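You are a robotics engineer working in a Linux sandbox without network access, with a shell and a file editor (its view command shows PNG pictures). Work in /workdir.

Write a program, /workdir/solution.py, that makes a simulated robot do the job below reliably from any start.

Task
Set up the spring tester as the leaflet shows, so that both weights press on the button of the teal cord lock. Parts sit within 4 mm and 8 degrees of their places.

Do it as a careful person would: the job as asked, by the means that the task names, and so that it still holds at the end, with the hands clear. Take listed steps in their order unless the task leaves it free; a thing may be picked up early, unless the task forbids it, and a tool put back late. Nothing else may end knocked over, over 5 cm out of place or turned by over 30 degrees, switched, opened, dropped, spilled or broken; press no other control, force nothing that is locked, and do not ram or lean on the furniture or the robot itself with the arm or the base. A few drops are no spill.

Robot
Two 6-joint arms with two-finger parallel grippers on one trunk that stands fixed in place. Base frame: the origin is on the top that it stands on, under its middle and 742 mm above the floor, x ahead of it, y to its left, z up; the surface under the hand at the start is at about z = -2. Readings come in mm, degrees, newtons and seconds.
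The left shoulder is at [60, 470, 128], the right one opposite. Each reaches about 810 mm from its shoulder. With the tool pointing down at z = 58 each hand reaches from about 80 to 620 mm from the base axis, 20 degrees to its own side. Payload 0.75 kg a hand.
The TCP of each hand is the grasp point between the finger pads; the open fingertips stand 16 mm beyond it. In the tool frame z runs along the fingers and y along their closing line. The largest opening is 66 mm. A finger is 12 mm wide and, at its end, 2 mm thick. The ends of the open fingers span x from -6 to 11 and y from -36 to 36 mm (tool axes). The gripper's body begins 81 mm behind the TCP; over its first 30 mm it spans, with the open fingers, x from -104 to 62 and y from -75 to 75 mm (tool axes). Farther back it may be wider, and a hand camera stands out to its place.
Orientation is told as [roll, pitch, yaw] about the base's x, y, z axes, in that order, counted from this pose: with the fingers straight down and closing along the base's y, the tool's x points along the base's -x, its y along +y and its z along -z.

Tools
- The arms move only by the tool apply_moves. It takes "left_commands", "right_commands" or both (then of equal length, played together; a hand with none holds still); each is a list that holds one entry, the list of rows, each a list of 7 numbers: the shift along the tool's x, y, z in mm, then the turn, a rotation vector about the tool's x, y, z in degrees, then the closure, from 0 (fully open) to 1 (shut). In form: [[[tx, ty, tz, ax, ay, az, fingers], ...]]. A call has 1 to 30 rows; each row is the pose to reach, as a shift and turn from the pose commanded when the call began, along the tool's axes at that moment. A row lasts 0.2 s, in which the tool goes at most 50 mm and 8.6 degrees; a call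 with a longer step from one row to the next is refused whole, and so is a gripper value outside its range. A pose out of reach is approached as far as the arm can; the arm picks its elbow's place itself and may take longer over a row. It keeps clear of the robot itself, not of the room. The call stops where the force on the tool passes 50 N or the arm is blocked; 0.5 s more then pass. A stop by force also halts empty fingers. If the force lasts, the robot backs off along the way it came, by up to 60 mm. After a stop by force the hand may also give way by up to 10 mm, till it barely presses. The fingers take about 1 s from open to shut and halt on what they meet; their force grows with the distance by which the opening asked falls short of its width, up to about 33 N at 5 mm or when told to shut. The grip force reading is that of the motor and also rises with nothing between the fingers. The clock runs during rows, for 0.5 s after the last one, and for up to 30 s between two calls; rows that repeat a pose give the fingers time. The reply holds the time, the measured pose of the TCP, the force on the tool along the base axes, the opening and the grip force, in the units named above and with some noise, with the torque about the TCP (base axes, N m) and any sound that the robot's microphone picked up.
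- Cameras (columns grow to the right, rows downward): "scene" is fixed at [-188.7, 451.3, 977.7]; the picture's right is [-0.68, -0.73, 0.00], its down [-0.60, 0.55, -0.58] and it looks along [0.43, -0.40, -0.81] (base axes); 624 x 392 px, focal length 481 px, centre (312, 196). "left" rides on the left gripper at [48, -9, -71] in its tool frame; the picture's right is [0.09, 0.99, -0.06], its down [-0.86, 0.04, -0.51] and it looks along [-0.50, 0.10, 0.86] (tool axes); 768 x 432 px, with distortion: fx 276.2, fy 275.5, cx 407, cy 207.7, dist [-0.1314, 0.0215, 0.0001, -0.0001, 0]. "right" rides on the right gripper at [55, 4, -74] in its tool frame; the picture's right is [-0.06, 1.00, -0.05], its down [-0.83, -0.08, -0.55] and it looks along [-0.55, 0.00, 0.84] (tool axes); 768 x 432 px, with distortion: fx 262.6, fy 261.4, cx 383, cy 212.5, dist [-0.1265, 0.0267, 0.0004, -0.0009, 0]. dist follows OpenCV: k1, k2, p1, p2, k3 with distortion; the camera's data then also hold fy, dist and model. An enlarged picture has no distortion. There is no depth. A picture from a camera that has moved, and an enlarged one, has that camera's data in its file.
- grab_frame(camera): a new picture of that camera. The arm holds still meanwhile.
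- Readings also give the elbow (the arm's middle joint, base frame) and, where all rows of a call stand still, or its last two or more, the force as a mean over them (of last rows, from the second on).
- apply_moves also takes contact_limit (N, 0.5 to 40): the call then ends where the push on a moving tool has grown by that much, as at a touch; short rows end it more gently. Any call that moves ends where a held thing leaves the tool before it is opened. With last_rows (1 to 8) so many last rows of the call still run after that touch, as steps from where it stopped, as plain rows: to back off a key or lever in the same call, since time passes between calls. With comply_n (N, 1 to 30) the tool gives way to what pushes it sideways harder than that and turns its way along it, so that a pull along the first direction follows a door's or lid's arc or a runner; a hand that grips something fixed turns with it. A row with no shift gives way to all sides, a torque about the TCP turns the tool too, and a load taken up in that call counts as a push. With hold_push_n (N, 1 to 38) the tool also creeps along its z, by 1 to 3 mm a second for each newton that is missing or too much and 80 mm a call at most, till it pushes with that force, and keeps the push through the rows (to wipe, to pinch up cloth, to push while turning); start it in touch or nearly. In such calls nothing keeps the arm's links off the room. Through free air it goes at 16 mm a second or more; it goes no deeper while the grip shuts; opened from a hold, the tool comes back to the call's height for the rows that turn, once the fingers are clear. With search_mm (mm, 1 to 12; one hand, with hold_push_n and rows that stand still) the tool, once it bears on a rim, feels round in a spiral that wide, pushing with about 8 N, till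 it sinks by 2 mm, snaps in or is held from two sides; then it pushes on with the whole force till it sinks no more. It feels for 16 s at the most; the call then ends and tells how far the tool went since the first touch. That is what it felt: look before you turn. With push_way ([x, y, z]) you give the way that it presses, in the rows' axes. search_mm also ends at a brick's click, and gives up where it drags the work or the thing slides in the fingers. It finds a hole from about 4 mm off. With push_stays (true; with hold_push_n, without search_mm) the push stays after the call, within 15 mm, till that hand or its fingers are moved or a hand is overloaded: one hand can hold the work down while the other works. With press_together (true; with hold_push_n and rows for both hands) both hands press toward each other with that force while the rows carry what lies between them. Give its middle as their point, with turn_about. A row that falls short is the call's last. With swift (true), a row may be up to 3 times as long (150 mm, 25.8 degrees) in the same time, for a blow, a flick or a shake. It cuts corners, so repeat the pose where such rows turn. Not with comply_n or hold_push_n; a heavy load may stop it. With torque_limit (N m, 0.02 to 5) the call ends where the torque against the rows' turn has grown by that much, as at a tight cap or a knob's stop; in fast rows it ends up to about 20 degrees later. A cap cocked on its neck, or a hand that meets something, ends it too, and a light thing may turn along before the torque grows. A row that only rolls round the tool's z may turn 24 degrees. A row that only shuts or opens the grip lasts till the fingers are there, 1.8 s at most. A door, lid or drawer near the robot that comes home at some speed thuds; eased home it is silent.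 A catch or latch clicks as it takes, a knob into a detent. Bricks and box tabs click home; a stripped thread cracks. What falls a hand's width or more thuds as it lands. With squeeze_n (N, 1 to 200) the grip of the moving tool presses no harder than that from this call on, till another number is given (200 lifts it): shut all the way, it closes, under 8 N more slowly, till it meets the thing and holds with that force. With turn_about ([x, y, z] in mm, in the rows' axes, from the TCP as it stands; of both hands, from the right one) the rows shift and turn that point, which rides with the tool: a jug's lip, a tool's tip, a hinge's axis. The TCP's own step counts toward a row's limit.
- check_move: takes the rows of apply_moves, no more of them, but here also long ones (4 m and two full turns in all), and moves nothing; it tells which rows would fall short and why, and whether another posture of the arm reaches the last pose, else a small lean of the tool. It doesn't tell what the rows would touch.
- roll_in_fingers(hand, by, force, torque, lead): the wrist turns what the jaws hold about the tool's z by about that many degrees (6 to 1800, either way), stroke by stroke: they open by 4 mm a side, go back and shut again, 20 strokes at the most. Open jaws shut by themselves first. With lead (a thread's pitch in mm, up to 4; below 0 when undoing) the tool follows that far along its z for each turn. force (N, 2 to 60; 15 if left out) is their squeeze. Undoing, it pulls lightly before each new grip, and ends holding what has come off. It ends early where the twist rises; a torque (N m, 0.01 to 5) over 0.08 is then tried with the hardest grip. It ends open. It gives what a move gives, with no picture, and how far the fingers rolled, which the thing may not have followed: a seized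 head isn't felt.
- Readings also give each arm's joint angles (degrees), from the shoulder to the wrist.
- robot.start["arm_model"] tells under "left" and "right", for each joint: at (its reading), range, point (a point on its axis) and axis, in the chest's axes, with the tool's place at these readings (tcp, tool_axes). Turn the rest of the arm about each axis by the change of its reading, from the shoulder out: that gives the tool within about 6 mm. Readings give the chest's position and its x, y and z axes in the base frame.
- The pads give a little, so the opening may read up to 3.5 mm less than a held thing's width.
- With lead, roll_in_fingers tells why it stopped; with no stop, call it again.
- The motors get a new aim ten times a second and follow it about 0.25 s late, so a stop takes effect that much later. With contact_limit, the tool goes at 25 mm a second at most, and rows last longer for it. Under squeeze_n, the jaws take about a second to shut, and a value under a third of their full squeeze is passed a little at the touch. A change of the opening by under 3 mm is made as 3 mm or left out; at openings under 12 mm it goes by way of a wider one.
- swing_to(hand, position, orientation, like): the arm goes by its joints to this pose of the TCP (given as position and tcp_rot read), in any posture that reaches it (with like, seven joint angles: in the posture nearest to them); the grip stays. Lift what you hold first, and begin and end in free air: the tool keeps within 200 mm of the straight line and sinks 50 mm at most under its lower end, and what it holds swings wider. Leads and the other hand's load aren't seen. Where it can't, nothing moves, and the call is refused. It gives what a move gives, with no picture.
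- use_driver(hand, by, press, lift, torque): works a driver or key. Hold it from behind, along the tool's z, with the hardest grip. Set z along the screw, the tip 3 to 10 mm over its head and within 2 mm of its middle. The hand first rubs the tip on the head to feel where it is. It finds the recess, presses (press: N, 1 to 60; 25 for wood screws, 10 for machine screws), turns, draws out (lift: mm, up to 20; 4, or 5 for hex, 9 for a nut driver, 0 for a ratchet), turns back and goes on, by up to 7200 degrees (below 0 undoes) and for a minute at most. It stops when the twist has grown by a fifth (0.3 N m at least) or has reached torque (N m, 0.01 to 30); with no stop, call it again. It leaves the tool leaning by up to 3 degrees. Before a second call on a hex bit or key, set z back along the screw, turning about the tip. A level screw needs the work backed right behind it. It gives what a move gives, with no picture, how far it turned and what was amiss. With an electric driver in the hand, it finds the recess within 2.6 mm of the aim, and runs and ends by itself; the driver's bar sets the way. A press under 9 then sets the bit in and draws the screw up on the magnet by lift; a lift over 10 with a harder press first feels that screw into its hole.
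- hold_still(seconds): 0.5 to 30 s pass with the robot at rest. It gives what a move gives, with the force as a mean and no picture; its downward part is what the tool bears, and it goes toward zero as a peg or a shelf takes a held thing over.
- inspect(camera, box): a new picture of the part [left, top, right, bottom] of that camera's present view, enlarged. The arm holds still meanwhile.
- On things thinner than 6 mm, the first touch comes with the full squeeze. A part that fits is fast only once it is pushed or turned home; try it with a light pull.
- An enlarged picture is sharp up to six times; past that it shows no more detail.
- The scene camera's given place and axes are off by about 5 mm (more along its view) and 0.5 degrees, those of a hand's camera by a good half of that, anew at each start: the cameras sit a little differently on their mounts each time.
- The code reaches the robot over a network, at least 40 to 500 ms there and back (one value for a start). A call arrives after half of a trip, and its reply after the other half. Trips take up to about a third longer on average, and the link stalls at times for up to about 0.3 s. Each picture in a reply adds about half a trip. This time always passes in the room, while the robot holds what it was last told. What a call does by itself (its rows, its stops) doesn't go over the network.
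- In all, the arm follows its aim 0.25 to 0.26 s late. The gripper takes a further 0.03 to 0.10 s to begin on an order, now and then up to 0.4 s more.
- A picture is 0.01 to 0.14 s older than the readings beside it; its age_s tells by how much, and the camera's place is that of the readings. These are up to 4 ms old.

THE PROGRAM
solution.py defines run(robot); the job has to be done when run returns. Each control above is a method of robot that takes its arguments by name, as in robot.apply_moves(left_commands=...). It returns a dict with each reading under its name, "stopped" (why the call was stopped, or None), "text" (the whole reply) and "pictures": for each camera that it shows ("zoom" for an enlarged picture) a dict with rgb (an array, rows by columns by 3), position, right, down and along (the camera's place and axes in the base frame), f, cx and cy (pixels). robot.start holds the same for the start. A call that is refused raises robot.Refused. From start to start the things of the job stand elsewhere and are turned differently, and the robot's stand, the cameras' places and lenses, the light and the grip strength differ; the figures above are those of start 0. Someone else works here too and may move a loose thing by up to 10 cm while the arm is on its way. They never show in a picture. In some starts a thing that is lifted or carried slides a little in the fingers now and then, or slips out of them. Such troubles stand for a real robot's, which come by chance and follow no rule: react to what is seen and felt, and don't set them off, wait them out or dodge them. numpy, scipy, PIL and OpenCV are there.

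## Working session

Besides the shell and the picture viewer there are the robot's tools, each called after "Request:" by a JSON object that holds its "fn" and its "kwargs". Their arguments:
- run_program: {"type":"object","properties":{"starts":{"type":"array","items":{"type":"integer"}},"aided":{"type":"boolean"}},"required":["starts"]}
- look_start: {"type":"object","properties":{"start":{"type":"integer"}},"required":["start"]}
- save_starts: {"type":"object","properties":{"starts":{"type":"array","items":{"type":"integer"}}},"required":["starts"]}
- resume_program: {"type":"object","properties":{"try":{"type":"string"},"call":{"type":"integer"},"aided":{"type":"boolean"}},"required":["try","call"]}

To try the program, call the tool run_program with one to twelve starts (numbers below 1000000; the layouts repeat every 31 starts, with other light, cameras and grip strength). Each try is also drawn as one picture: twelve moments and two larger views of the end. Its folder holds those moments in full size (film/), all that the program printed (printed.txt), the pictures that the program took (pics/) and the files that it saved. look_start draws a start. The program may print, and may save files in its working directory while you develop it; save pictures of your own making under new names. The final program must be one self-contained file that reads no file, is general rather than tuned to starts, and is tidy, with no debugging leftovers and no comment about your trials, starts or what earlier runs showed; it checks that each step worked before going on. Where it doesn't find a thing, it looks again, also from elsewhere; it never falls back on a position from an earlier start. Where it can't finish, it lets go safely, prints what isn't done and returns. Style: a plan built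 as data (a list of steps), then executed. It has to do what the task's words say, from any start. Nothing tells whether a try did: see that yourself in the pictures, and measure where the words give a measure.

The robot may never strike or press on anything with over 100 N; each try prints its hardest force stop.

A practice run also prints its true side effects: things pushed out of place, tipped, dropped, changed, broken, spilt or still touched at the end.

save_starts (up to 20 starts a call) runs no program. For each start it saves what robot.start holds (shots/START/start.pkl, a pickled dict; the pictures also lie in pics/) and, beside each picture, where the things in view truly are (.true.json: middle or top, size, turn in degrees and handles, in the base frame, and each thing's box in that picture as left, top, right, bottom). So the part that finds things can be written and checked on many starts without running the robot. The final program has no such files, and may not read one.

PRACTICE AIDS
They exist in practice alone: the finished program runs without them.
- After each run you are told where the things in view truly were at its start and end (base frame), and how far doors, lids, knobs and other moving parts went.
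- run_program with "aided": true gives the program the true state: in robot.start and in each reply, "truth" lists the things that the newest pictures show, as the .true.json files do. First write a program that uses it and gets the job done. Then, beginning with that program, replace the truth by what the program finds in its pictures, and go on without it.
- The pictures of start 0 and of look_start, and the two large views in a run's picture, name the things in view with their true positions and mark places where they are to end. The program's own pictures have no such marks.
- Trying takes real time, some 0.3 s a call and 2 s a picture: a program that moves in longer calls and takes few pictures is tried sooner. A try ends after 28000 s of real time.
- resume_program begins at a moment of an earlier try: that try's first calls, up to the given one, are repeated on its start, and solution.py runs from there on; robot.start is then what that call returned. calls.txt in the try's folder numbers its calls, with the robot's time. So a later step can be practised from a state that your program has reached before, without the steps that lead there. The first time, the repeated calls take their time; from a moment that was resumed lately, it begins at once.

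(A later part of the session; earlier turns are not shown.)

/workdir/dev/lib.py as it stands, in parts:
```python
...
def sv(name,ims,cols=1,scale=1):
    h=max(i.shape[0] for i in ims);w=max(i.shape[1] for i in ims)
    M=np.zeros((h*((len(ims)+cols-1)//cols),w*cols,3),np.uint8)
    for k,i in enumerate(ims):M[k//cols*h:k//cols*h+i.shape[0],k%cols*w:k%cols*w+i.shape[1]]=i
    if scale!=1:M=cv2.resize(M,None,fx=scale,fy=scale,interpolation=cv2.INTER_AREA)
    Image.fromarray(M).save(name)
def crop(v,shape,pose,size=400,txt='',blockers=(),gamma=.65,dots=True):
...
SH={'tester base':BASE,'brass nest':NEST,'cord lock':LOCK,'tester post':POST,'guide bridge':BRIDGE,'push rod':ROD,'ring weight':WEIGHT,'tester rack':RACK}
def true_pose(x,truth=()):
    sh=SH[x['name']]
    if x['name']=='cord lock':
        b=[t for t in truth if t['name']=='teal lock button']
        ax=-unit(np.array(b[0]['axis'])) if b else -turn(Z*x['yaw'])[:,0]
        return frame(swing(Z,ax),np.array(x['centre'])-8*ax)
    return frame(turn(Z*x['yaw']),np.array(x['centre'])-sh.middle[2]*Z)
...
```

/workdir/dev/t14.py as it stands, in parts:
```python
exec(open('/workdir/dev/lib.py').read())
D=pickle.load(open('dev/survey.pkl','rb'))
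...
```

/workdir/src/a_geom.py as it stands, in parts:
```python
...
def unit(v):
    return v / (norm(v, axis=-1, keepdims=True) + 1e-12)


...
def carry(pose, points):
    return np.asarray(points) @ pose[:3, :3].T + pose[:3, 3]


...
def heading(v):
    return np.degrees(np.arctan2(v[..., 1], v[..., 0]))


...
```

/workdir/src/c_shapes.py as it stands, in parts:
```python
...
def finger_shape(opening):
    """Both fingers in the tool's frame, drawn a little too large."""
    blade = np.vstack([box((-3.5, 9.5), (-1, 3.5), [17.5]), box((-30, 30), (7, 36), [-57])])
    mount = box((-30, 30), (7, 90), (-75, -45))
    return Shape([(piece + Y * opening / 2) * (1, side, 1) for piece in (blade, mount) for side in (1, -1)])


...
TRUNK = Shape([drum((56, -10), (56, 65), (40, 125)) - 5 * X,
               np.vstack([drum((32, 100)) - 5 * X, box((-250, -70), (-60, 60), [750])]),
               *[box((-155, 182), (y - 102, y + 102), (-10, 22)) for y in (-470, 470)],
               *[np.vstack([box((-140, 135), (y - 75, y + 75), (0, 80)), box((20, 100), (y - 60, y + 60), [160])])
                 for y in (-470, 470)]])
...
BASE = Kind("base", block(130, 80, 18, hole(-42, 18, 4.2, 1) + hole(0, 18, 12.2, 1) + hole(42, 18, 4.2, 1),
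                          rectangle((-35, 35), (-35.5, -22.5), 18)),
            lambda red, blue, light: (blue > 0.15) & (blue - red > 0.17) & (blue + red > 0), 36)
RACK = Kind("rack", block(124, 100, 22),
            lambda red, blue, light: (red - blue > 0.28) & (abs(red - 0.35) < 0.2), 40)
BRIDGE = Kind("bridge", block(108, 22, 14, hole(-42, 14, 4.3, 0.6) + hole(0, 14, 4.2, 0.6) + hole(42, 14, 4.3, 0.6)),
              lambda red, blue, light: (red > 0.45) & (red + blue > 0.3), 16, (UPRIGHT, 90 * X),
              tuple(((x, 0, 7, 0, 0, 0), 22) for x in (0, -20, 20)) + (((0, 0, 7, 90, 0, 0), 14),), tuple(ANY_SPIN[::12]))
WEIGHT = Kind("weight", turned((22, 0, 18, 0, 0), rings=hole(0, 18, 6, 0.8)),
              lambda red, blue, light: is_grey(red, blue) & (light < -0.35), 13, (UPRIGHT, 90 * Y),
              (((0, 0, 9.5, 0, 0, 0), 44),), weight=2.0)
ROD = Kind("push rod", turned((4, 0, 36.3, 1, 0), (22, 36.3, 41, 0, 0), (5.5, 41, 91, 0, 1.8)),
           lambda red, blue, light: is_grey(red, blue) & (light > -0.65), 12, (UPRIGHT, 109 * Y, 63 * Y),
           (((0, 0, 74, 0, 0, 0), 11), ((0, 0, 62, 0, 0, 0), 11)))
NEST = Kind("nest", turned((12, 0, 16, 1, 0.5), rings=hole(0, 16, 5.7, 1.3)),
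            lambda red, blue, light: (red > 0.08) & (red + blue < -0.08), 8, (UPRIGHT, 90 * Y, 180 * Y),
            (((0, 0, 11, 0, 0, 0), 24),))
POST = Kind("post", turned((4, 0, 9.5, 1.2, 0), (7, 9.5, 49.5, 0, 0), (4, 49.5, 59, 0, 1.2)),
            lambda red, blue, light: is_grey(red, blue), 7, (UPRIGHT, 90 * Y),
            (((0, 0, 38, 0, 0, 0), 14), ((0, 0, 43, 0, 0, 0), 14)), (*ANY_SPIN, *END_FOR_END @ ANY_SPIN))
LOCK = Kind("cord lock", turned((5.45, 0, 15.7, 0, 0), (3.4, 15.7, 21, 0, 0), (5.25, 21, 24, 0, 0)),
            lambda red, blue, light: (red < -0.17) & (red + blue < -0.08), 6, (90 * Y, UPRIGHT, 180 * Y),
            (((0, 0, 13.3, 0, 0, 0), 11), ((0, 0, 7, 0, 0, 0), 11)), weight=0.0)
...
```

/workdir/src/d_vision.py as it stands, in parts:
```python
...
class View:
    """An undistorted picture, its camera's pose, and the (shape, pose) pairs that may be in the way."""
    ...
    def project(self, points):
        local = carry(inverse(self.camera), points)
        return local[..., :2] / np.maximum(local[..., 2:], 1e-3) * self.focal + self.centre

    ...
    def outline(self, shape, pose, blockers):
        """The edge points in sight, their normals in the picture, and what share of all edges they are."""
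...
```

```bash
                if not any(thing.score and not thing.shape.lines and norm((thing.middle() - place)[:2]) < 1.3 * thing.kind.size + 3
                           for thing in world.things):
                    sightings.append(self.examine(kind, guesses, SPOTTED))
            for sighting in sorted(sightings, key=score_of, reverse=True):
                alike = [thing for thing in world.things if thing.kind is kind]
                missing = [thing for thing in alike if not thing.score]
                if missing and sighting.score > SURE and not any(
                        thing.score and norm(thing.middle() - carry(sighting.pose, kind.shape.middle)) < 12 for thing in alike):
                    world.note(missing[0], sighting)

    def sweep(self, arms, near=None):
        """Yields whole pictures, each of where most is still unseen, and the share that has never been seen."""
        world = self.world
        places = box(range(40, 560, 20), range(-480, 450, 20), [world.table])
        places = places[TRUNK.gap(places) > 10]
        need = np.ones(len(places)) if near is None else 0.003 + np.exp(-(norm((places - near)[:, :2], axis=1) / 110) ** 2)
        fresh = np.ones(len(places), bool)
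        aims = box(range(100, 500, 75), range(-350, 351, 100), [world.table])
        choices = []
        for arm in arms:
            tools, costs = world.vantages(arm, aims, 370, self.hand(), self.held)
            cameras = tools @ arm.mount
            rays = places - cameras[:, None, :3, 3]
            right, down, along = np.moveaxis(rays @ cameras[:, :3, :3], 2, 0)
            tip, lens = carry(inverse(arm.mount), PINCH), arm.lens
            sees = ((abs(right) < 0.8 * lens["cx"] / lens["f"] * along) & (down > -0.78 * lens["cy"] / lens["f"] * along)
                    & (down < (tip[1] / tip[2] - 0.1) * along) & (unit(rays)[..., 2] < -0.76))
            choices.append((arm, tools, costs, sees))
        for _ in range(24):
            gains = [sees @ need / (4 + costs + 0.005 * abs(arm.solve(tools) - arm.q).sum(1) + 3 * (arm is not self.arm))
                     for arm, tools, costs, sees in choices]
            which = np.argmax([gain.max() for gain in gains])
            (arm, tools, costs, sees), best = choices[which], gains[which].argmax()
            self.use(arm)
            if not self.held and arm.opening < WIDEST - 5:
                arm.fingers(WIDEST)
            self.go(tools[best])
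            need[sees[best]] *= 0.1
            fresh &= ~sees[best]
            costs += 4 * (norm((tools - tools[best])[:, :3, 3], axis=1) < 60)
            yield self.look(), fresh.mean()

    def seek(self, thing):
        """Searches for a thing, first round where it was last seen."""
        for lost in self.world.things:
            if lost is thing or (thing.kind is POST and lost.kind in (POST, RACK) and lost.seat is None):
                lost.score = 0.0
        for view, _ in self.sweep([self.arm] if self.held else self.arms, None if thing.pose is None else thing.middle()):
            self.scan(view)
            if thing.score:
                return
        raise Trouble(f"the {thing.kind.name} is nowhere to be seen")

    def spot_base(self, view):
        sightings = [self.examine(BASE, guesses, UNCALIBRATED) for guesses in self.suspects(view, BASE)]
        return max((sighting for sighting in sightings if sighting.score > 0.55), key=score_of, default=None)

    def calibrate(self):
        """Learns the joints' and cameras' errors and the table's height by viewing the base from many sides."""
        world, records = self.world, []
        sighting = next(filter(None, (self.spot_base(view) for view, _ in self.sweep(self.arms, 200 * X))), None)
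        if sighting is None:
            raise Trouble("the base is nowhere to be seen")
        world.note(world.base, sighting)

        def adopt(values):
            for arm, errors in zip(self.arms, values[:24].reshape(2, 12) * ARM_DOUBT):
                arm.offsets, arm.mount = errors[:6], arm.told_mount @ nudge(errors[6:])
            world.base.pose = frame(turn(values[27] * Z), values[24:27])

        def misfit(values):
            adopt(values)
            return np.concatenate([values[:24], [values[26] / 10]] + [
                weight @ as_six(inverse(world.base.pose @ pivot) @ arm.tool(q) @ arm.mount @ seen @ pivot)
                for arm, q, seen, pivot, weight in records])

        values = np.concatenate([np.zeros(24), sighting.pose[:3, 3], [heading(sighting.pose[:3, 0])]])
        for arm in sorted(self.arms, key=lambda arm: arm is not self.arm):
            self.use(arm)
            visited = []
            for distance in (320, 260, 230, 230, 230, 230, 230, 230):
                tools, costs = world.vantages(arm, world.base.middle(), distance, self.hand())
                novelty = np.min([norm((arm.solve(tools) - q) * (1, 1, 1, 1, 1, 0.4), axis=1) for q in visited] or [0], 0)
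                self.go(tools[np.argmax(novelty / 25 - costs)])
                visited.append(arm.q)
                sighting = self.spot_base(self.look())
                if sighting:
                    pivot = inverse(sighting.pose) @ shift(carry(sighting.pose, BASE.shape.middle))
                    weight = np.linalg.cholesky(inverse(inverse(sighting.certainty) + np.diag([0.16] * 3 + [0.06] * 3))).T
                    records.append((arm, arm.q, inverse(arm.tool() @ arm.mount) @ sighting.pose, pivot, weight))
                    values = least_squares(misfit, values, loss="soft_l1", f_scale=2.0, ftol=1e-4).x
                    adopt(values)
                    world.table = values[26]
            errors = norm(misfit(values)[25:].reshape(-1, 6), axis=1)
            if sum(error < 6 for error, record in zip(errors, records) if record[0] is arm) < 6:
                raise Trouble(f"the {arm.side} hand's views of the base disagree")

    def survey(self):
        """Finds all the parts and the obstacles."""
        for view, unseen in self.sweep(self.arms):
            self.scan(view)
            self.world.map_table(view)
            if unseen < 0.04 and all(thing.score for thing in self.world.things):
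                break
        self.world.map_obstacles()

    # ---- handling

    def hover(self, thing, tool):
        """The pose straight above a grasp from which the fingertips are clear of the thing."""
        return shift((carry(thing.pose, thing.shape.corners)[:, 2].max() - carry(tool, PINCH)[2] + 22) * Z) @ tool

    def approach(self, thing, seat, depth):
        """Brings a hand over a thing, looking and planning again until the plan holds from close by."""
        world, looked = self.world, False
        for _ in range(7):
            if not thing.score:
                self.seek(thing)
            move = world.plan(thing, world.base.pose @ seat, depth + 15)
            above = self.hover(thing, move.tool)
            if looked and move.arm is self.arm and abs(as_six(inverse(self.arm.tool()) @ above)).max() < 9:
                return move
            self.use(move.arm)
            if abs(self.arm.opening - move.width - SPARE) > 3:
                self.arm.fingers(move.width + SPARE)
            self.go(above)
            looked = self.sight(thing, KNOWN)
            if not looked:
                thing.score = 0.0
            for other in world.things:
                if looked and other is not thing and other.score and other.seat is None and other.shape.gap(
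                        carry(inverse(other.pose) @ move.tool, PINCH)) < move.width / 2 + 25:
                    self.sight(other, KNOWN)
        raise Trouble(f"the {thing.kind.name} is not where it is seen from afar")

    def take(self, thing, move):
        arm, above = self.arm, self.hover(thing, move.tool)
        arm.settle(above, within=1.2)
        arm.line(move.tool, step=6)
        arm.settle(move.tool, within=0.7)
        arm.fingers(move.width - 2, rows=5)
        arm.fingers(0)
        self.held, self.grip, self.width = thing, inverse(arm.tool()) @ thing.pose, move.width
        self.check_grip()
        arm.load = thing.kind.weight
        self.rise(above[2, 3] - move.tool[2, 3])
        self.measure_grip()

    def check_grip(self):
        if not -4 < self.arm.opening - self.width < 1.5:
            raise Trouble(f"the fingers do not hold the {self.held.kind.name}")

    def measure_grip(self):
        """Sees how the held thing sits in the fingers now."""
        self.check_grip()
        thing = self.held
        view = self.look(thing.shape, self.arm.tool() @ self.grip)
        pivot = self.arm.tool() @ shift(PINCH)
        sighting = max((view.locate(thing.shape, pivot @ frame(turn(tip * Y)) @ inverse(pivot) @ thing.pose, pivot, IN_FINGERS,
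                                    self.world.solids(thing)) for tip in (0, -8, 8)), key=score_of)
        if sighting.score < 0.75 * SURE:
            raise Trouble(f"the {thing.kind.name} can't be made out in the fingers")
        thing.pose, self.grip = sighting.pose, inverse(self.arm.tool()) @ sighting.pose

    def tool_for(self, goal, rise):
        """Among the like poses of the held thing at a goal, the one that suits the arm best."""
        poses = goal @ np.array(self.held.kind.spins)
        tools = poses @ inverse(self.grip)
        costs = self.world.access(self.arm, tools, self.width, self.held, rise) + 0.001 * abs(self.arm.solve(tools) - self.arm.q).sum(1)
        return poses[costs.argmin()], costs.min()

    def release(self):
        """Lets the held thing down to rest, opens the fingers and draws them up clear of it."""
        arm, thing = self.arm, self.held
        thing.pose, self.held, arm.load = arm.tool() @ self.grip, None, 0.0
        arm.fingers(self.width + SPARE, rows=4)
        self.rise((self.hover(thing, arm.tool()) - arm.tool())[2, 3])

    def press_home(self, tool):
        self.arm.load = 0.0
        self.arm.follow(self.arm.solve(shift(np.outer([0, -1, -1.5, -1.5], Z)) @ tool), press=[0, 0.5, 1.5, 2])

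    def put_down(self, goal):
        pose, _ = self.tool_for(goal, 30)
        self.go(shift(30 * Z) @ pose @ inverse(self.grip))
        self.measure_grip()
        tool = pose @ inverse(self.grip)
        self.arm.line(shift(4 * Z) @ tool, step=6)
        self.arm.settle(shift(4 * Z) @ tool)
        self.arm.line(tool, step=1.5)
        self.press_home(tool)
        self.release()

    def insert(self, seat, depth):
        """Lines the held thing up over its seat by eye and lowers it in."""
        arm, thing, world = self.arm, self.held, self.world
        base = world.base
        for _ in range(3):
            pose, cost = self.tool_for(base.pose @ seat, depth + 15)
            if not np.isfinite(cost):
                self.set_aside()
                raise Trouble(f"the {thing.kind.name} can't reach its seat as it is held")
            tool, before = pose @ inverse(self.grip), base.pose
            aside = -25 * unit(tool[:3, 0] * (1, 1, 0)) * (thing.kind is WEIGHT)  # or it hides the rod
            self.go(shift((depth + 15) * Z + aside) @ tool)
            if not self.sight(base, KNOWN):
                self.seek(base)
            elif norm((base.pose - before)[:3, 3]) < 10:
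                break
        else:
            raise Trouble("the base is not where it is seen from afar")
        seat, lean = inverse(before) @ pose, 0 * Z
        if thing.kind is WEIGHT:
            rod = next(other for other in world.things if other.kind is ROD)
            if self.sight(rod, SEATED):
                rod.seat = inverse(base.pose) @ rod.pose
            lean = carry(rod.seat, rod.shape.height * Z) * (1, 1, 0)

        def tool_at(height):
            return base.pose @ shift(height * Z + lean * min(1, 0.5 + 0.5 * height / depth)) @ seat @ inverse(self.grip)

        self.measure_grip()
        arm.line(tool_at(depth + 15), step=8)
        arm.line(tool_at(depth + 3), step=4)
        self.sight(base, JUST_SEEN)
        self.measure_grip()
        arm.settle(tool_at(depth + 2), 0.5, carry(self.grip, box((-42, 42) if thing.kind is BRIDGE else [0], [0], [0])), 8)
        for height in (*np.arange(depth - 6, 4, -12.0), 0.0):
            arm.line(tool_at(height), step=1.5 if height > depth - 12 else 3)
            if (arm.tool() - tool_at(height))[2, 3] > 3:
                arm.line(tool_at(depth + 6), step=4)
                raise Trouble(f"the {thing.kind.name} caught on the rim")
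        self.press_home(tool_at(0))
        self.release()
        self.rise(max(tool_at(depth + 10)[2, 3] - arm.tool()[2, 3], 1))

    def is_seated(self, thing, seat):
        """Whether the thing is seen at its seat. The button's travel lets the upper parts sit higher."""
        base = self.world.base
        self.sight(base, JUST_SEEN)
        if not self.sight(thing, SEATED):
            return False
        error = inverse(base.pose @ seat) @ thing.pose
        off = carry(error, thing.shape.middle) - thing.shape.middle
        return norm(off[:2]) < 3 and abs(off[2]) < (6 if thing.kind in (ROD, WEIGHT) else 2.5) and abs(error[2, 2]) > 0.995

    def fit(self, kind, place, depth):
        """Fetches a part, lowers it by `depth` into its place on the base, and checks that it sits there."""
        world, seat = self.world, shift(place)
        loose = [thing for thing in world.things if thing.kind is kind and thing.seat is None]
        thing = self.held or max(loose, key=score_of)
        for _ in range(4):
            if self.held is None:
                move = self.approach(thing, seat, depth)
                self.take(thing, move)
                if move.goal is not None:
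                    self.put_down(move.goal)
        if self.held is None:
            raise Trouble(f"the {kind.name} can't be brought to its seat")
        self.insert(seat, depth)
        if not self.is_seated(thing, seat):
            raise Trouble(f"the {kind.name} is not seen in its seat")
        thing.seat = inverse(world.base.pose) @ thing.pose if kind is ROD else seat

    def set_aside(self):
        """Lays the held thing down on a clear stretch of the table."""
        options = [self.tool_for(pose, 30) for pose in self.world.free_poses(self.held)]
        pose, cost = min(options, key=lambda option: option[1], default=(None, np.inf))
        if not np.isfinite(cost):
            raise Trouble(f"there is no room to lay the {self.held.kind.name} down")
        self.put_down(pose)

    def recover(self):
        """Draws the hand up, and opens it if it has lost what it held."""
        if self.held and not -4 < self.arm.opening - self.width < 1.5:
            self.held.pose, self.held.score = self.arm.tool() @ self.grip, 0.0
            self.held, self.arm.load = None, 0.0
            self.arm.fingers(min(max(self.arm.opening, self.width) + SPARE, WIDEST))
        if self.arm.tool()[2, 3] < 220:
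            self.rise(40)


Step = namedtuple("Step", "name action details", defaults=[()])
PLAN = [
    Step("raise both hands", Job.park_both),
    Step("measure the arms against the base", Job.calibrate),
    Step("find the parts", Job.survey),
    Step("nest into the base's pocket", Job.fit, (NEST, (0, 0, 12), 6)),
    Step("cord lock into the nest, button up", Job.fit, (LOCK, (0, 0, 20), 8)),
    Step("first post into the base", Job.fit, (POST, (-42, 0, 8.5), 9.5)),
    Step("second post into the base", Job.fit, (POST, (42, 0, 8.5), 9.5)),
    Step("bridge onto the posts", Job.fit, (BRIDGE, (0, 0, 58), 9.5)),
    Step("push rod through the bridge", Job.fit, (ROD, (0, 0, 44), 28)),
    Step("first weight onto the rod", Job.fit, (WEIGHT, (0, 0, 83), 52)),
    Step("second weight onto the rod", Job.fit, (WEIGHT, (0, 0, 100), 35)),
    Step("take both hands away", Job.park_both),
]


def attempt(job, step, tries=5):
    for number in range(tries):
        try:
            if number:
                job.recover()
            step.action(job, *step.details)
            return True
        except (Trouble, job.robot.Refused) as trouble:
            print(f"{step.name}: {trouble}")
    return False


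def run(robot):
    job = Job(robot)
    for number, step in enumerate(PLAN):
        if not attempt(job, step):
            if job.held:
                attempt(job, Step("lay the part down", Job.set_aside), 2)
            attempt(job, PLAN[-1], 2)
            print("Not done: " + "; ".join(step.name for step in PLAN[number:]))
            return
    print("The spring tester is set up.")
E
cat > dev/debug_tail.py <<'E'


# ======== dev only
import pickle,time,traceback
np.set_printoptions(suppress=True,precision=2,linewidth=200)
DBG=open('debug.txt','w');REC=[];JOB=[]
def dbg(*a):
    print(*a,file=DBG,flush=True)
def _wrap(cls,name,after=None,before=None):
    f=getattr(cls,name)
    def g(self,*a,**k):
        if before:before(self,*a,**k)
        r=f(self,*a,**k)
        if after:after(self,r,*a,**k)
        return r
    setattr(cls,name,g)
KINDS={k.shape:k for k in(BASE,RACK,BRIDGE,WEIGHT,ROD,NEST,POST,LOCK)}
TN={'base':'tester base','rack':'tester rack','bridge':'guide bridge','weight':'ring weight','push rod':'push rod','nest':'brass nest','post':'tester post','cord lock':'cord lock'}
class _Robot:
    def __init__(s,r): s.r=r;s.n=0;s.truth=None
    def __getattr__(s,k):
        f=getattr(s.r,k)
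        if k in('start','Refused'):return f
        def g(**a):
            s.n+=1;r=f(**a);s.last=r
            if k=='inspect':s.truth=r.get('truth')
            if r['stopped'] or 'ound' in r['text']:dbg('   !!',s.n,r['stopped'],[l for l in r['text'].split('\n') if 'ound' in l])
            return r
        return g
def _look(job,view,*a,**k):
    p=dict(job.robot.last['pictures']['zoom']);p.pop('rgb')
    view.rec=dict(n=job.robot.n,pic=p,camera=view.camera,tool=job.arm.tool(),opening=job.arm.opening,side=job.arm.side,q=job.arm.q,fits=[],truth=job.robot.truth,table=job.world.table,wide=not a);REC.append(view.rec)
def _locate(view,s,shape,pose,pivot,doubt,blockers=()):
    view.rec['fits'].append(dict(kind=KINDS[shape].name,start=pose,pivot=pivot,doubt=doubt,pose=s.pose,score=s.score,blockers=[(KINDS[b].name,p) for b,p in blockers if b in KINDS]))
def terr(kind,pose):
    m=carry(pose,kind.shape.middle) if kind is not LOCK else carry(pose,8*Z)
    c=[m-x['centre'] for x in JOB[0].robot.truth or () if x['name']==TN[kind.name]]
    return 'at '+str(m.round(1))+' z'+str(pose[:3,2])+(' err '+str(min(c,key=norm).round(1)) if c else '')
def _sight(job,r,thing,doubt,*a,**k):
    f=max(REC[-1]['fits'],key=lambda f:f['score']);P=f['pivot']
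    dbg('   sight',job.robot.n,thing.kind.name,r,round(f['score'],2),as_six(inverse(P)@f['pose']@inverse(f['start'])@P),terr(thing.kind,f['pose']))
_wrap(Job,'look',_look);_wrap(View,'locate',_locate);_wrap(Job,'sight',_sight)
_wrap(Job,'examine',lambda j,s,kind,*a:dbg('   examine',j.robot.n,kind.name,round(s.score,2),terr(kind,s.pose)))
_wrap(Job,'measure_grip',lambda j,r,*a,**k:dbg('   grip',j.robot.n,[round(float(f['score']),2) for f in REC[-1]['fits']],as_six(shift(-PINCH)@j.grip@inverse(j._g)@shift(PINCH)),j.arm.opening,terr(j.held.kind,j.held.pose)),lambda j,*a,**k:setattr(j,'_g',j.grip))
_wrap(Job,'go',lambda j,r,T:dbg('  go',j.robot.n,j.arm.side,T[:3,3].round(),j.arm.q.round(),'off',(j.arm.tool()-T)[:3,3].round(1)))
_wrap(Arm,'settle',lambda a,r,T,*x,**k:dbg('   settle',a.robot.n-a._n,(a.tool()-T)[:3,3],turn_vector(a.tool()@inverse(T))),lambda a,*x,**k:setattr(a,'_n',a.robot.n))
_wrap(Arm,'line',lambda a,r,T,*x,**k:dbg('   line',a.robot.n,(a.tool()-T)[:3,3],a.reply[a.side+'_ft_force']))
_wrap(Job,'press_home',lambda j,r,T,*a:dbg('   home',j.robot.n,(j.arm.tool()-T)[:3,3],j.arm.reply[j.arm.side+'_ft_force']))
_wrap(World,'plan',lambda w,m,t,*a:dbg('  plan',t.kind.name,m.arm.side,round(m.cost,1),'lean',np.degrees(np.arcsin(-m.tool[2,0])).round(),m.arm.solve(m.tool).round(),None if m.goal is None else (m.goal[:3,3],m.goal[:3,2]),round(time.process_time()-w._t,1),'s'),lambda w,*a:setattr(w,'_t',time.process_time()))
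_wrap(Job,'seek',None,lambda j,t:dbg('  SEEK',t.kind.name))
_wrap(Job,'__init__',lambda j,*a:JOB.append(j))
_ti=Trouble.__init__
def _tinit(s,*a): dbg('  TROUBLE',JOB[0].robot.n,*a);_ti(s,*a)
Trouble.__init__=_tinit
_attempt=attempt
def attempt(job,step,*a):
    dbg('STEP',step.name,'call',job.robot.n,'t',job.arm.reply['time_s'],'cpu',round(time.process_time()))
    if STOP and step.name.startswith(STOP):raise SystemExit
    r=_attempt(job,step,*a)
    if step.action.__name__=='calibrate':
        for a in job.arms:dbg('  CAL',a.side,a.offsets,as_six(inverse(a.told_mount)@a.mount))
        dbg('  CAL base',as_six(job.world.base.pose))
    if step.action.__name__=='survey':
        dbg('  LEAFLETS',[as_six(p).round() for p in job.world.leaflets])
        w=job.world;SURVEY.update(things=[(t.kind.name,t.pose,t.score) for t in w.things],seen=w.seen.copy(),bare=w.bare.copy(),room=w.room.astype('f2'),leaflets=w.leaflets,table=w.table)
    return r
SURVEY={}
_run=run
def run(robot):
    try:_run(_Robot(robot))
    except SystemExit:pass
    finally:
        j=JOB[0];dbg('END call',j.robot.n,'t',j.arm.reply['time_s'],'cpu',round(time.process_time()))
        pickle.dump(dict(rec=REC,survey=SURVEY,cal=[(a.offsets,a.mount) for a in j.arms],start=dict(robot.start)),open('log.pkl','wb'))
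E
cat > build.sh <<'E'
#!/bin/bash
# ./build.sh [debug [stop-at-step]]
cd /workdir
cat src/*.py > solution.py
if [ "$1" = debug ]; then cat dev/debug_tail.py >> solution.py; echo "STOP='$2'" >> solution.py; fi
python3 -c "import runpy;runpy.run_path('solution.py')" && wc -l solution.py
E
chmod +x build.sh; ./build.sh debug nest
```

```text
1303 solution.py
```

Request:
{"fn": "run_program", "kwargs": {"starts": [2], "aided": true}}

```text
start 2: the program ran to its end; ended at 214 s after 118 calls; force stops 0; side effects: none; picture: runs/011_start2/film.png
truly, at the start (base frame, mm): tester base middle [170.0, -63.0, 6.0], turned -48.0 degrees; brass nest middle [381.0, 81.0, 5.0], turned -73.0 degrees; cord lock middle [322.0, -85.0, 2.0], turned 53.0 degrees; tester post middle [231.0, 282.0, 39.0], turned 127.0 degrees; tester post middle [280.0, 272.0, 39.0], turned 54.0 degrees; guide bridge middle [377.0, -110.0, 4.0], turned 77.0 degrees; push rod middle [175.0, 75.0, 42.0], turned 157.0 degrees; ring weight middle [331.0, -36.0, 6.0], turned 6.0 degrees; ring weight middle [212.0, -189.0, 6.0], turned -50.0 degrees; teal lock button middle [315.0, -94.0, 2.0], slid to -0.0 (shut 0.0, open 4.0); tester rack middle [248.0, 236.0, 8.0], turned -101.0 degrees; large lock barrel middle [283.0, -335.0, 22.0], turned -98.0 degrees; large lock barrel middle [263.0, -367.0, 22.0], turned -158.0 degrees; barrel rack middle [263.0, -367.0, 6.0], turned -123.0 degrees; leaflet middle [607.0, 55.0, 129.0], turned -91.0 degrees; large lock barrel middle [242.0, -399.0, 22.0], turned -113.0 degrees
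truly, at the end (base frame, mm): tester base middle [170.0, -63.0, 6.0], turned -48.0 degrees; brass nest middle [381.0, 81.0, 5.0], turned -73.0 degrees; cord lock middle [322.0, -85.0, 2.0], turned 53.0 degrees; tester post middle [231.0, 282.0, 39.0], turned 127.0 degrees; tester post middle [280.0, 272.0, 39.0], turned 54.0 degrees; guide bridge middle [377.0, -110.0, 4.0], turned 77.0 degrees; push rod middle [175.0, 75.0, 42.0], turned 157.0 degrees; ring weight middle [331.0, -36.0, 6.0], turned 6.0 degrees; ring weight middle [212.0, -189.0, 6.0], turned -50.0 degrees; large lock barrel middle [283.0, -335.0, 22.0], turned -98.0 degrees; large lock barrel middle [242.0, -399.0, 22.0], turned -113.0 degrees; barrel rack middle [263.0, -367.0, 6.0], turned -123.0 degrees; tester rack middle [248.0, 236.0, 8.0], turned -101.0 degrees; teal lock button middle [315.0, -94.0, 2.0], slid to -0.0 (shut 0.0, open 4.0)
truly, parts that move: teal lock button slides from 0 (shut) to 4 (open) mm: -0 at the start, -0 to -0 on the way, -0 at the end
```

```bash
cd /workdir && wc -l src/*.py; cat runs/011_start2/debug.txt | cut -c1-150
```

```text
   97 src/a_geom.py
  186 src/b_arm.py
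  175 src/c_shapes.py
  152 src/d_vision.py
  185 src/e_world.py
  433 src/f_job.py
 1228 total
STEP raise both hands call 0 t 0.0 cpu 0
  go 2 right [ 320. -423.  330.] [ 10. -94.  75.   0. 109.  10.] off [ 0.4 -1.7 -1. ]
  go 4 left [320. 423. 330.] [-10. -93.  75.   0. 109. -10.] off [ 0.8 -0.2  0.1]
STEP measure the arms against the base call 4 t 9.5 cpu 0
  go 5 left [127.  38. 273.] [-83. -69.  58.   4.  91. -23.] off [-0.3  1.1 -1.2]
   examine 7 base 0.81 at [171.3 -68.7  -0.4] z[-0.04  0.    1.  ] err [ 1.3 -5.7 -6.4]
  go 8 left [174.  10. 228.] [-75. -63.  58.  -3.  85.  15.] off [-0.3  0.7 -0.1]
   examine 10 base 0.83 at [174.6 -66.6  -3. ] z[-0.05  0.01  1.  ] err [ 4.6 -3.6 -9. ]
  go 11 left [154.  45. 143.] [-74. -78. 100. -10.  39.  24.] off [ 0.4 -1.2  0.3]
   examine 13 base 0.78 at [159.4 -63.4  -2.8] z[-0.02  0.    1.  ] err [-10.6  -0.4  -8.8]
  go 14 left [126. -62. 145.] [-87. -40.  38.  11.  91. -81.] off [-0.6  0.4  0.1]
   examine 16 base 0.81 at [163.8 -62.8  -1.7] z[-0.02 -0.01  1.  ] err [-6.2  0.2 -7.7]
  go 18 left [155. -70. 153.] [-84. -36.  29.  11.  95. 103.] off [-1.2 -1.1 -1.4]
   examine 20 base 0.8 at [165.  -64.2   1.9] z[-0.01 -0.    1.  ] err [-5.  -1.2 -4.1]
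  go 23 left [161.  -5. 141.] [ -75.  -69.   90.  -10.   41. -153.] off [-0.5 -0.1 -0.6]
   examine 25 base 0.86 at [165.3 -64.4   3.3] z[ 0. -0.  1.] err [-4.7 -1.4 -2.7]
  go 27 left [245. -22. 125.] [-59. -43.  51. -29.  83. 101.] off [-1.2 -0.3 -0.5]
   examine 29 base 0.77 at [165.1 -65.4   3.6] z[-0.01 -0.01  1.  ] err [-4.9 -2.4 -2.4]
  go 30 left [204. -47. 149.] [-71. -41.  39.  -9.  90.  84.] off [0.2 1.  0.2]
   examine 32 base 0.84 at [165.  -64.6   3.8] z[-0.01 -0.01  1.  ] err [-5.  -1.6 -2.2]
  go 33 left [213.  11. 127.] [-62. -62.  82. -29.  56.  77.] off [-1.4 -1.4  0.4]
   examine 35 base 0.74 at [165.2 -63.9   5. ] z[-0.   -0.01  1.  ] err [-4.8 -0.9 -1. ]
  go 37 left [320. 423. 330.] [-10. -93.  75.   1. 107.  -5.] off [-0.5  0.9 -0.2]
  go 38 right [ 168. -134.  235.] [ 70. -86.  87.   3.  80. -20.] off [ 1.8 -0.6 -0.7]
   examine 40 base 0.83 at [188.9 -77.6  -3.2] z[-0.04  0.04  1.  ] err [ 18.9 -14.6  -9.2]
  go 42 right [139. -29. 179.] [ 82. -55.  56.  -9.  98. 143.] off [ 0.3 -0.3  0.9]
   examine 44 base 0.77 at [158.9 -57.    8.2] z[-0.  0.  1.] err [-11.1   6.    2.2]
  go 47 right [203. -42. 151.] [  70.  -54.   60.    3.   93. -137.] off [-0.7 -0.6 -2.7]
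   examine 49 base 0.8 at [177.  -61.    6.1] z[0. 0. 1.] err [7.  2.  0.1]
  go 51 right [ 108. -106.  130.] [ 99. -81. 107. -37.  58.  89.] off [ 0.3  0.1 -0.3]
   examine 53 base 0.75 at [177.6 -63.6   4.4] z[-0.01  0.02  1.  ] err [ 7.6 -0.6 -1.6]
  go 54 right [ 180. -144.  132.] [ 63. -92. 119.  19.  40. -38.] off [-0.7  0.  -0.9]
   examine 56 base 0.77 at [176.4 -61.2   5.5] z[-0.01  0.    1.  ] err [ 6.4  1.8 -0.5]
  go 57 right [179. -43. 155.] [ 76. -55.  60.  -5.  96. -11.] off [ 0.7 -1.5  1. ]
   examine 59 base 0.83 at [175.3 -60.9   7. ] z[0.   0.01 1.  ] err [5.3 2.1 1. ]
  go 60 right [147. -82. 152.] [ 82. -74.  88. -11.  70.  57.] off [ 0.8  0.8 -0.5]
   examine 62 base 0.72 at [174.9 -60.6   6.2] z[-0.  0.  1.] err [4.9 2.4 0.2]
  go 63 right [207. -74. 152.] [ 66. -66.  78.   7.  79. -84.] off [-0.3  0.3  0.3]
   examine 65 base 0.86 at [174.8 -60.4   6.2] z[0.   0.01 1.  ] err [4.8 2.6 0.2]
  CAL left [ 1.16 -0.61 -0.37 -1.26  1.75 -4.17] [-1.04  2.75 -0.35 -0.2  -0.19 -0.2 ]
  CAL right [-1.   -0.29 -0.37  2.99 -0.57 -3.15] [ 1.3   3.02  1.51 -0.09  0.18  0.04]
  CAL base [174.98 -60.56  -2.66   0.     0.   -46.8 ]
STEP find the parts call 65 t 144.1 cpu 9
  go 66 right [ 245. -145.  286.] [  66.  -78.   68.  -12.   97. -113.] off [ 0.2  0.2 -0. ]
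   examine 68 rack 0.85 at [248.8 238.2   4.5] z[-0.01  0.01  1.  ] err [ 0.8  2.2 -3.5]
   examine 69 rack 0.39 at [ 291.9 -386.1   -8.2] z[-0.03  0.02  1.  ] err [  43.9 -622.1  -16.2]
   examine 70 bridge 0.0 at [ 371.1 -114.9    4.3] z[0. 0. 1.] err [-5.9 -4.9  0.3]
   examine 71 weight 0.17 at [163.7 366.4  21.6] z[-0.98 -0.12  0.13] err [-167.3  402.4   15.6]
   examine 72 weight 0.66 at [335.9 -32.9   4.9] z[0.02 0.02 1.  ] err [ 4.9  3.1 -1.1]
   examine 73 weight 0.64 at [ 216.9 -188.9    5.2] z[-0.04  0.01  1.  ] err [ 4.9  0.1 -0.8]
   examine 74 weight 0.0 at [ 156.  -273.     6.3] z[0. 0. 1.] err [-56.  -84.    0.3]
   examine 75 push rod 0.81 at [177.3  76.6  41. ] z[-0.01  0.01  1.  ] err [ 2.3  1.6 -1. ]
   examine 76 push rod 0.1 at [ 202.4 -115.8   62.5] z[-0.02 -0.03  1.  ] err [  27.4 -190.8   20.5]
   examine 77 push rod 0.07 at [-37.7 -81.5  46.6] z[-0. -0.  1.] err [-212.7 -156.5    4.6]
   examine 78 push rod 0.13 at [156.9 -81.3  44.5] z[ 0.66 -0.59  0.47] err [ -18.1 -156.3    2.5]
   examine 79 nest 0.19 at [383.7  76.3   9.3] z[ 0.68  0.73 -0.02] err [ 2.7 -4.7  4.3]
   examine 80 post 0.03 at [263.3 196.6  35.4] z[-0.01 -0.01  1.  ] err [-16.7 -75.4  -3.6]
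   examine 81 post 0.17 at [218.5 213.8  35.7] z[ 0. -0.  1.] err [-12.5 -68.2  -3.3]
   examine 82 post 0.76 at [281.1 274.6  36.1] z[-0.    0.01  1.  ] err [ 1.1  2.6 -2.9]
   examine 83 post 0.72 at [232.  282.8  36.6] z[-0.01  0.01  1.  ] err [ 1.   0.8 -2.4]
   examine 84 post 0.07 at [ 228.5 -432.2    6.4] z[-0.89 -0.46 -0.  ] err [ -51.5 -704.2  -32.6]
   examine 85 post 0.15 at [ 184.3 -118.3   27.7] z[-0.68  0.73  0.  ] err [ -95.7 -390.3  -11.3]
   examine 86 post 0.2 at [148.3 -82.2  17.6] z[ 0.68 -0.73  0.  ] err [ -82.7 -364.2  -21.4]
   examine 87 post 0.12 at [154.2 324.2  12.3] z[1.   0.01 0.  ] err [-76.8  42.2 -26.7]
   examine 88 cord lock 0.29 at [329.6 -80.7  -9. ] z[-0.65 -0.76 -0.01] err [  7.6   4.3 -11. ]
  go 89 right [ 395. -145.  286.] [  48.  -59.   42.  -11.  102. -131.] off [-1.8 -0.9  0.9]
   examine 91 bridge 0.73 at [ 381.1 -109.4    3.4] z[-0.03 -0.01  1.  ] err [ 4.1  0.6 -0.6]
   examine 92 bridge 0.74 at [ 381.1 -109.4    3.2] z[-0.03 -0.01  1.  ] err [ 4.1  0.6 -0.8]
   examine 93 nest 0.73 at [384.1  82.2   4.7] z[-0.01  0.01  1.  ] err [ 3.1  1.2 -0.3]
   examine 94 cord lock 0.29 at [324.7 -82.8  -4.9] z[ 0.59  0.81 -0.  ] err [ 2.7  2.2 -6.9]
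  go 95 right [170. -45. 286.] [  81.  -62.   46.  -13.  105. -100.] off [ 0.6 -1.1 -1.1]
  go 98 right [ 381. -255.  271.] [ 38. -78.  72.  -9.  90.  40.] off [-0.9  1.2 -0.4]
  go 100 right [105. -55. 286.] [ 80. -64.  49.   7. 108.  85.] off [1.4 0.2 0.3]
   examine 102 cord lock 0.48 at [340.  -79.2 -12.7] z[-0.58 -0.81 -0.  ] err [ 18.    5.8 -14.7]
  go 103 right [ 320. -423.  330.] [ 11. -94.  76.  -3. 109.  13.] off [-1.8  0.5 -1.1]
  go 104 left [396. 252. 287.] [-30. -65.  51.  -8. 109. -58.] off [-0.7  1.2  0.6]
  go 106 left [322. 347. 287.] [ -20.  -93.   84.   -8.   94. -106.] off [ 0.7 -0.9 -0.1]
  go 108 left [322. 153. 287.] [-48. -61.  45.  -7. 112. -45.] off [0.4 1.5 1.6]
  go 110 left [252. 254. 287.] [-51. -84.  76.   3. 108.  15.] off [ 0.6  0.6 -0.2]
  go 112 left [389. 104. 268.] [-50. -55.  40.   5.  95. -15.] off [ 2.1  1.5 -0.8]
  go 114 left [320. 423. 330.] [-12. -93.  75.   1. 107.  -6.] off [-0.2 -0.8  0.6]
  go 115 right [ 231. -355.  271.] [  41. -112.  102.   -9.   94.   43.] off [-0.5  0.2 -0.4]
  go 117 right [ 107. -252.  286.] [ 73. -99.  89.   4. 108.  47.] off [ 0.7  0.  -0.2]
  LEAFLETS [array([ 435., -507.,   -3.,    0.,    0.,  -10.]), array([519.,  63.,  -3.,   0.,   0.,   0.])]
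STEP nest into the base's pocket call 118 t 213.6 cpu 21
END call 118 t 213.6 cpu 21
```

```bash
cd /workdir && python3 - <<'E'
s=open('dev/lib.py').read()
s=s.replace("SH={","KIND={k.name:k for k in(BASE,RACK,BRIDGE,WEIGHT,ROD,NEST,POST,LOCK)}\nSH={").replace("def true_pose","SH={k:v.shape for k,v in SH.items()}\ndef true_pose")
s+='''
def load(run):
    d=glob.glob(f'/workdir/runs/{run}')[0];L=pickle.load(open(d+'/log.pkl','rb'));L['dir']=d;L['by']={r['n']:r for r in L['rec']};return L
def view_of(L,n):
    r=L['by'][n];p=dict(r['pic']);p['rgb']=np.array(Image.open(f"{L['dir']}/pics/{n:03d}_zoom.png").convert('RGB'))
    return View(p,r['camera'],[(finger_shape(r['opening']),r['tool'])]),r
def blockers_of(f): return [(TRUNK,np.eye(4))]+[(KIND[k].shape,p) for k,p in f['blockers']]
'''
open('dev/lib.py','w').write(s)
E
cat > tools/fits.py <<'E'
# fits.py RUN n n n ... ; suffix f for the full picture
exec(open('/workdir/dev/lib.py').read())
ims=[];full=False
for a in sys.argv[1:]:
    if '_' in a:L=load(a);continue
    v,r=view_of(L,int(a.rstrip('f')))
    f=max(r['fits'],key=lambda f:f['score']) if r['fits'] else None
    if f is None or a.endswith('f'):
        full=True;im=(255*(v.image/255)**.7).astype('u1')
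        if f:
            sh=KIND[f['kind']].shape
            for u in v.project(carry(f['pose'],v.outline(sh,f['pose'],blockers_of(f))[0])):cv2.circle(im,tuple(np.round(u*16).astype(int).tolist()),8,(255,0,255),-1,cv2.LINE_AA,4)
        cv2.putText(im,a,(3,14),0,.5,(255,255,0),1);ims.append(im)
    else:ims.append(crop(v,KIND[f['kind']].shape,f['pose'],300,f"{a} {f['kind']} {f['score']:.2f} f{v.focal:.0f}",blockers_of(f)))
sv('/workdir/v/a.png',ims,min(len(ims),2 if full else 5),.8 if full and len(ims)>2 else 1)
E
ls runs/011_start2/pics | sed -n 7,12p; python3 tools/fits.py 011_start2 88 94 102 79 69
```

```text
008_zoom.json
008_zoom.png
009_zoom.json
009_zoom.png
011_zoom.json
011_zoom.png
```

View /workdir/v/a.png

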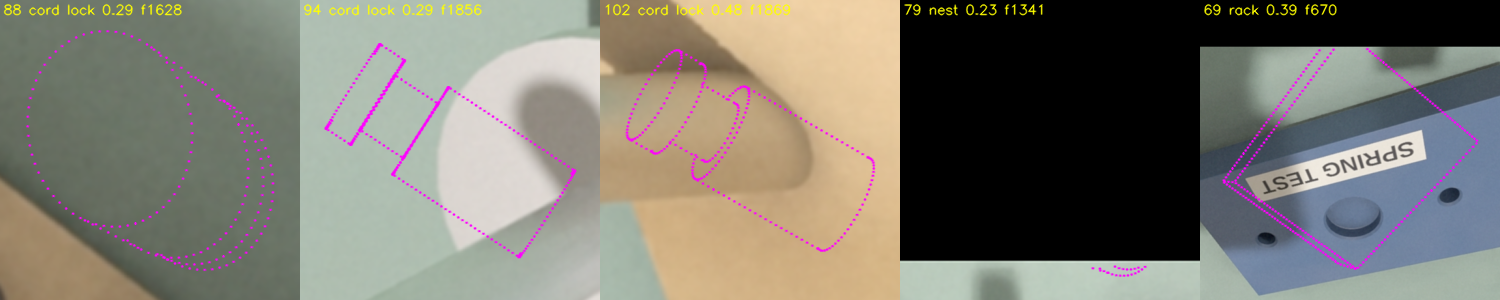

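```bash
cd /workdir && python3 - <<'E'
s=open('dev/lib.py').read()
s=s.replace(""";L['by']={r['n']:r for r in L['rec']};return L""",""";L['by']={r['n']:r for r in L['rec']}
    F=sorted(glob.glob(d+'/pics/*_zoom.png'),key=lambda f:int(f.split('/')[-1].split('_')[0]))
    if len(F)!=len(L['rec']):print('pictures',len(F),len(L['rec']))
    for r,f in zip(L['rec'],F):r['file']=f
    return L""").replace('''f"{L['dir']}/pics/{n:03d}_zoom.png"''',"r['file']")
open('dev/lib.py','w').write(s)
E
python3 tools/fits.py 011_start2 88 94 102 79 69; du -sh runs/011_start2; df -h . | tail -1
```

```text
40M	runs/011_start2
/dev/vda        252G  2.4G   79G   3% /
```

View /workdir/v/a.png

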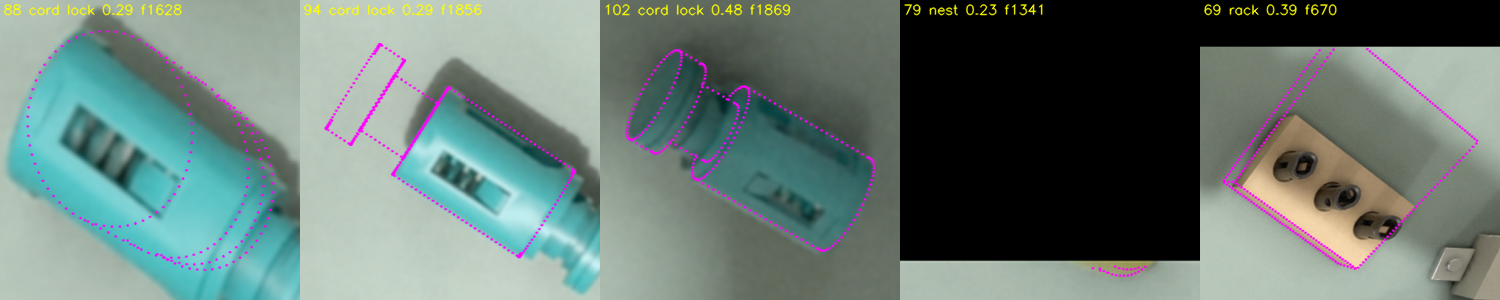

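```bash
cd /workdir && cat > dev/t15.py <<'E'
exec(open('/workdir/dev/lib.py').read())
L=load('011_start2');ims=[]
for n in(88,94,102):
    v,r=view_of(L,n)
    print([(round(heading(f['start'][:3,2])),round(heading(f['pose'][:3,2])),round(float(f['score']),2)) for f in r['fits']])
v,r=view_of(L,94)
# rectify onto the plane through the axis facing the camera
c=np.array([322+2.5,-85+2,-2.66+5.3]);a=-unit(np.array([.59,.81,0]));e=unit(v.camera[:3,3]-c);b=unit(np.cross(a,e));print(e@a)
x,y=np.meshgrid(np.arange(-14,22,.025),np.arange(-9,9,.025))
im=cv2.remap(v.image,v.project(c+x[...,None]*a+y[...,None]*b).astype('f4'),None,cv2.INTER_CUBIC).clip(0,255).astype('u1')
for k in range(0,1440,40):
    for j in range(0,720,40):cv2.circle(im,(k,j),1,(255,0,0) if k%200 and j%200 else (255,255,0),-1)
sv('v/a.png',[im])
E
python3 dev/t15.py
```

```text
[(45, 47, 0.2), (47, 48, 0.21), (-135, -132, 0.22), (-132, -131, 0.29), (0, 106, 0.21), (106, 18, 0.23), (45, -109, 0.26), (-109, -104, 0.29)]
[(45, 53, 0.27), (53, 54, 0.29), (-135, -126, 0.29), (-126, -126, 0.28), (0, 120, 0.22), (120, 118, 0.23), (45, 126, 0.14), (126, 122, 0.21)]
[(45, 52, 0.25), (52, 53, 0.24), (-135, -126, 0.44), (-126, -126, 0.48), (0, 124, 0.1), (124, 118, 0.11), (45, -91, 0.11), (-91, -88, 0.15)]
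-0.021741785310268092
```

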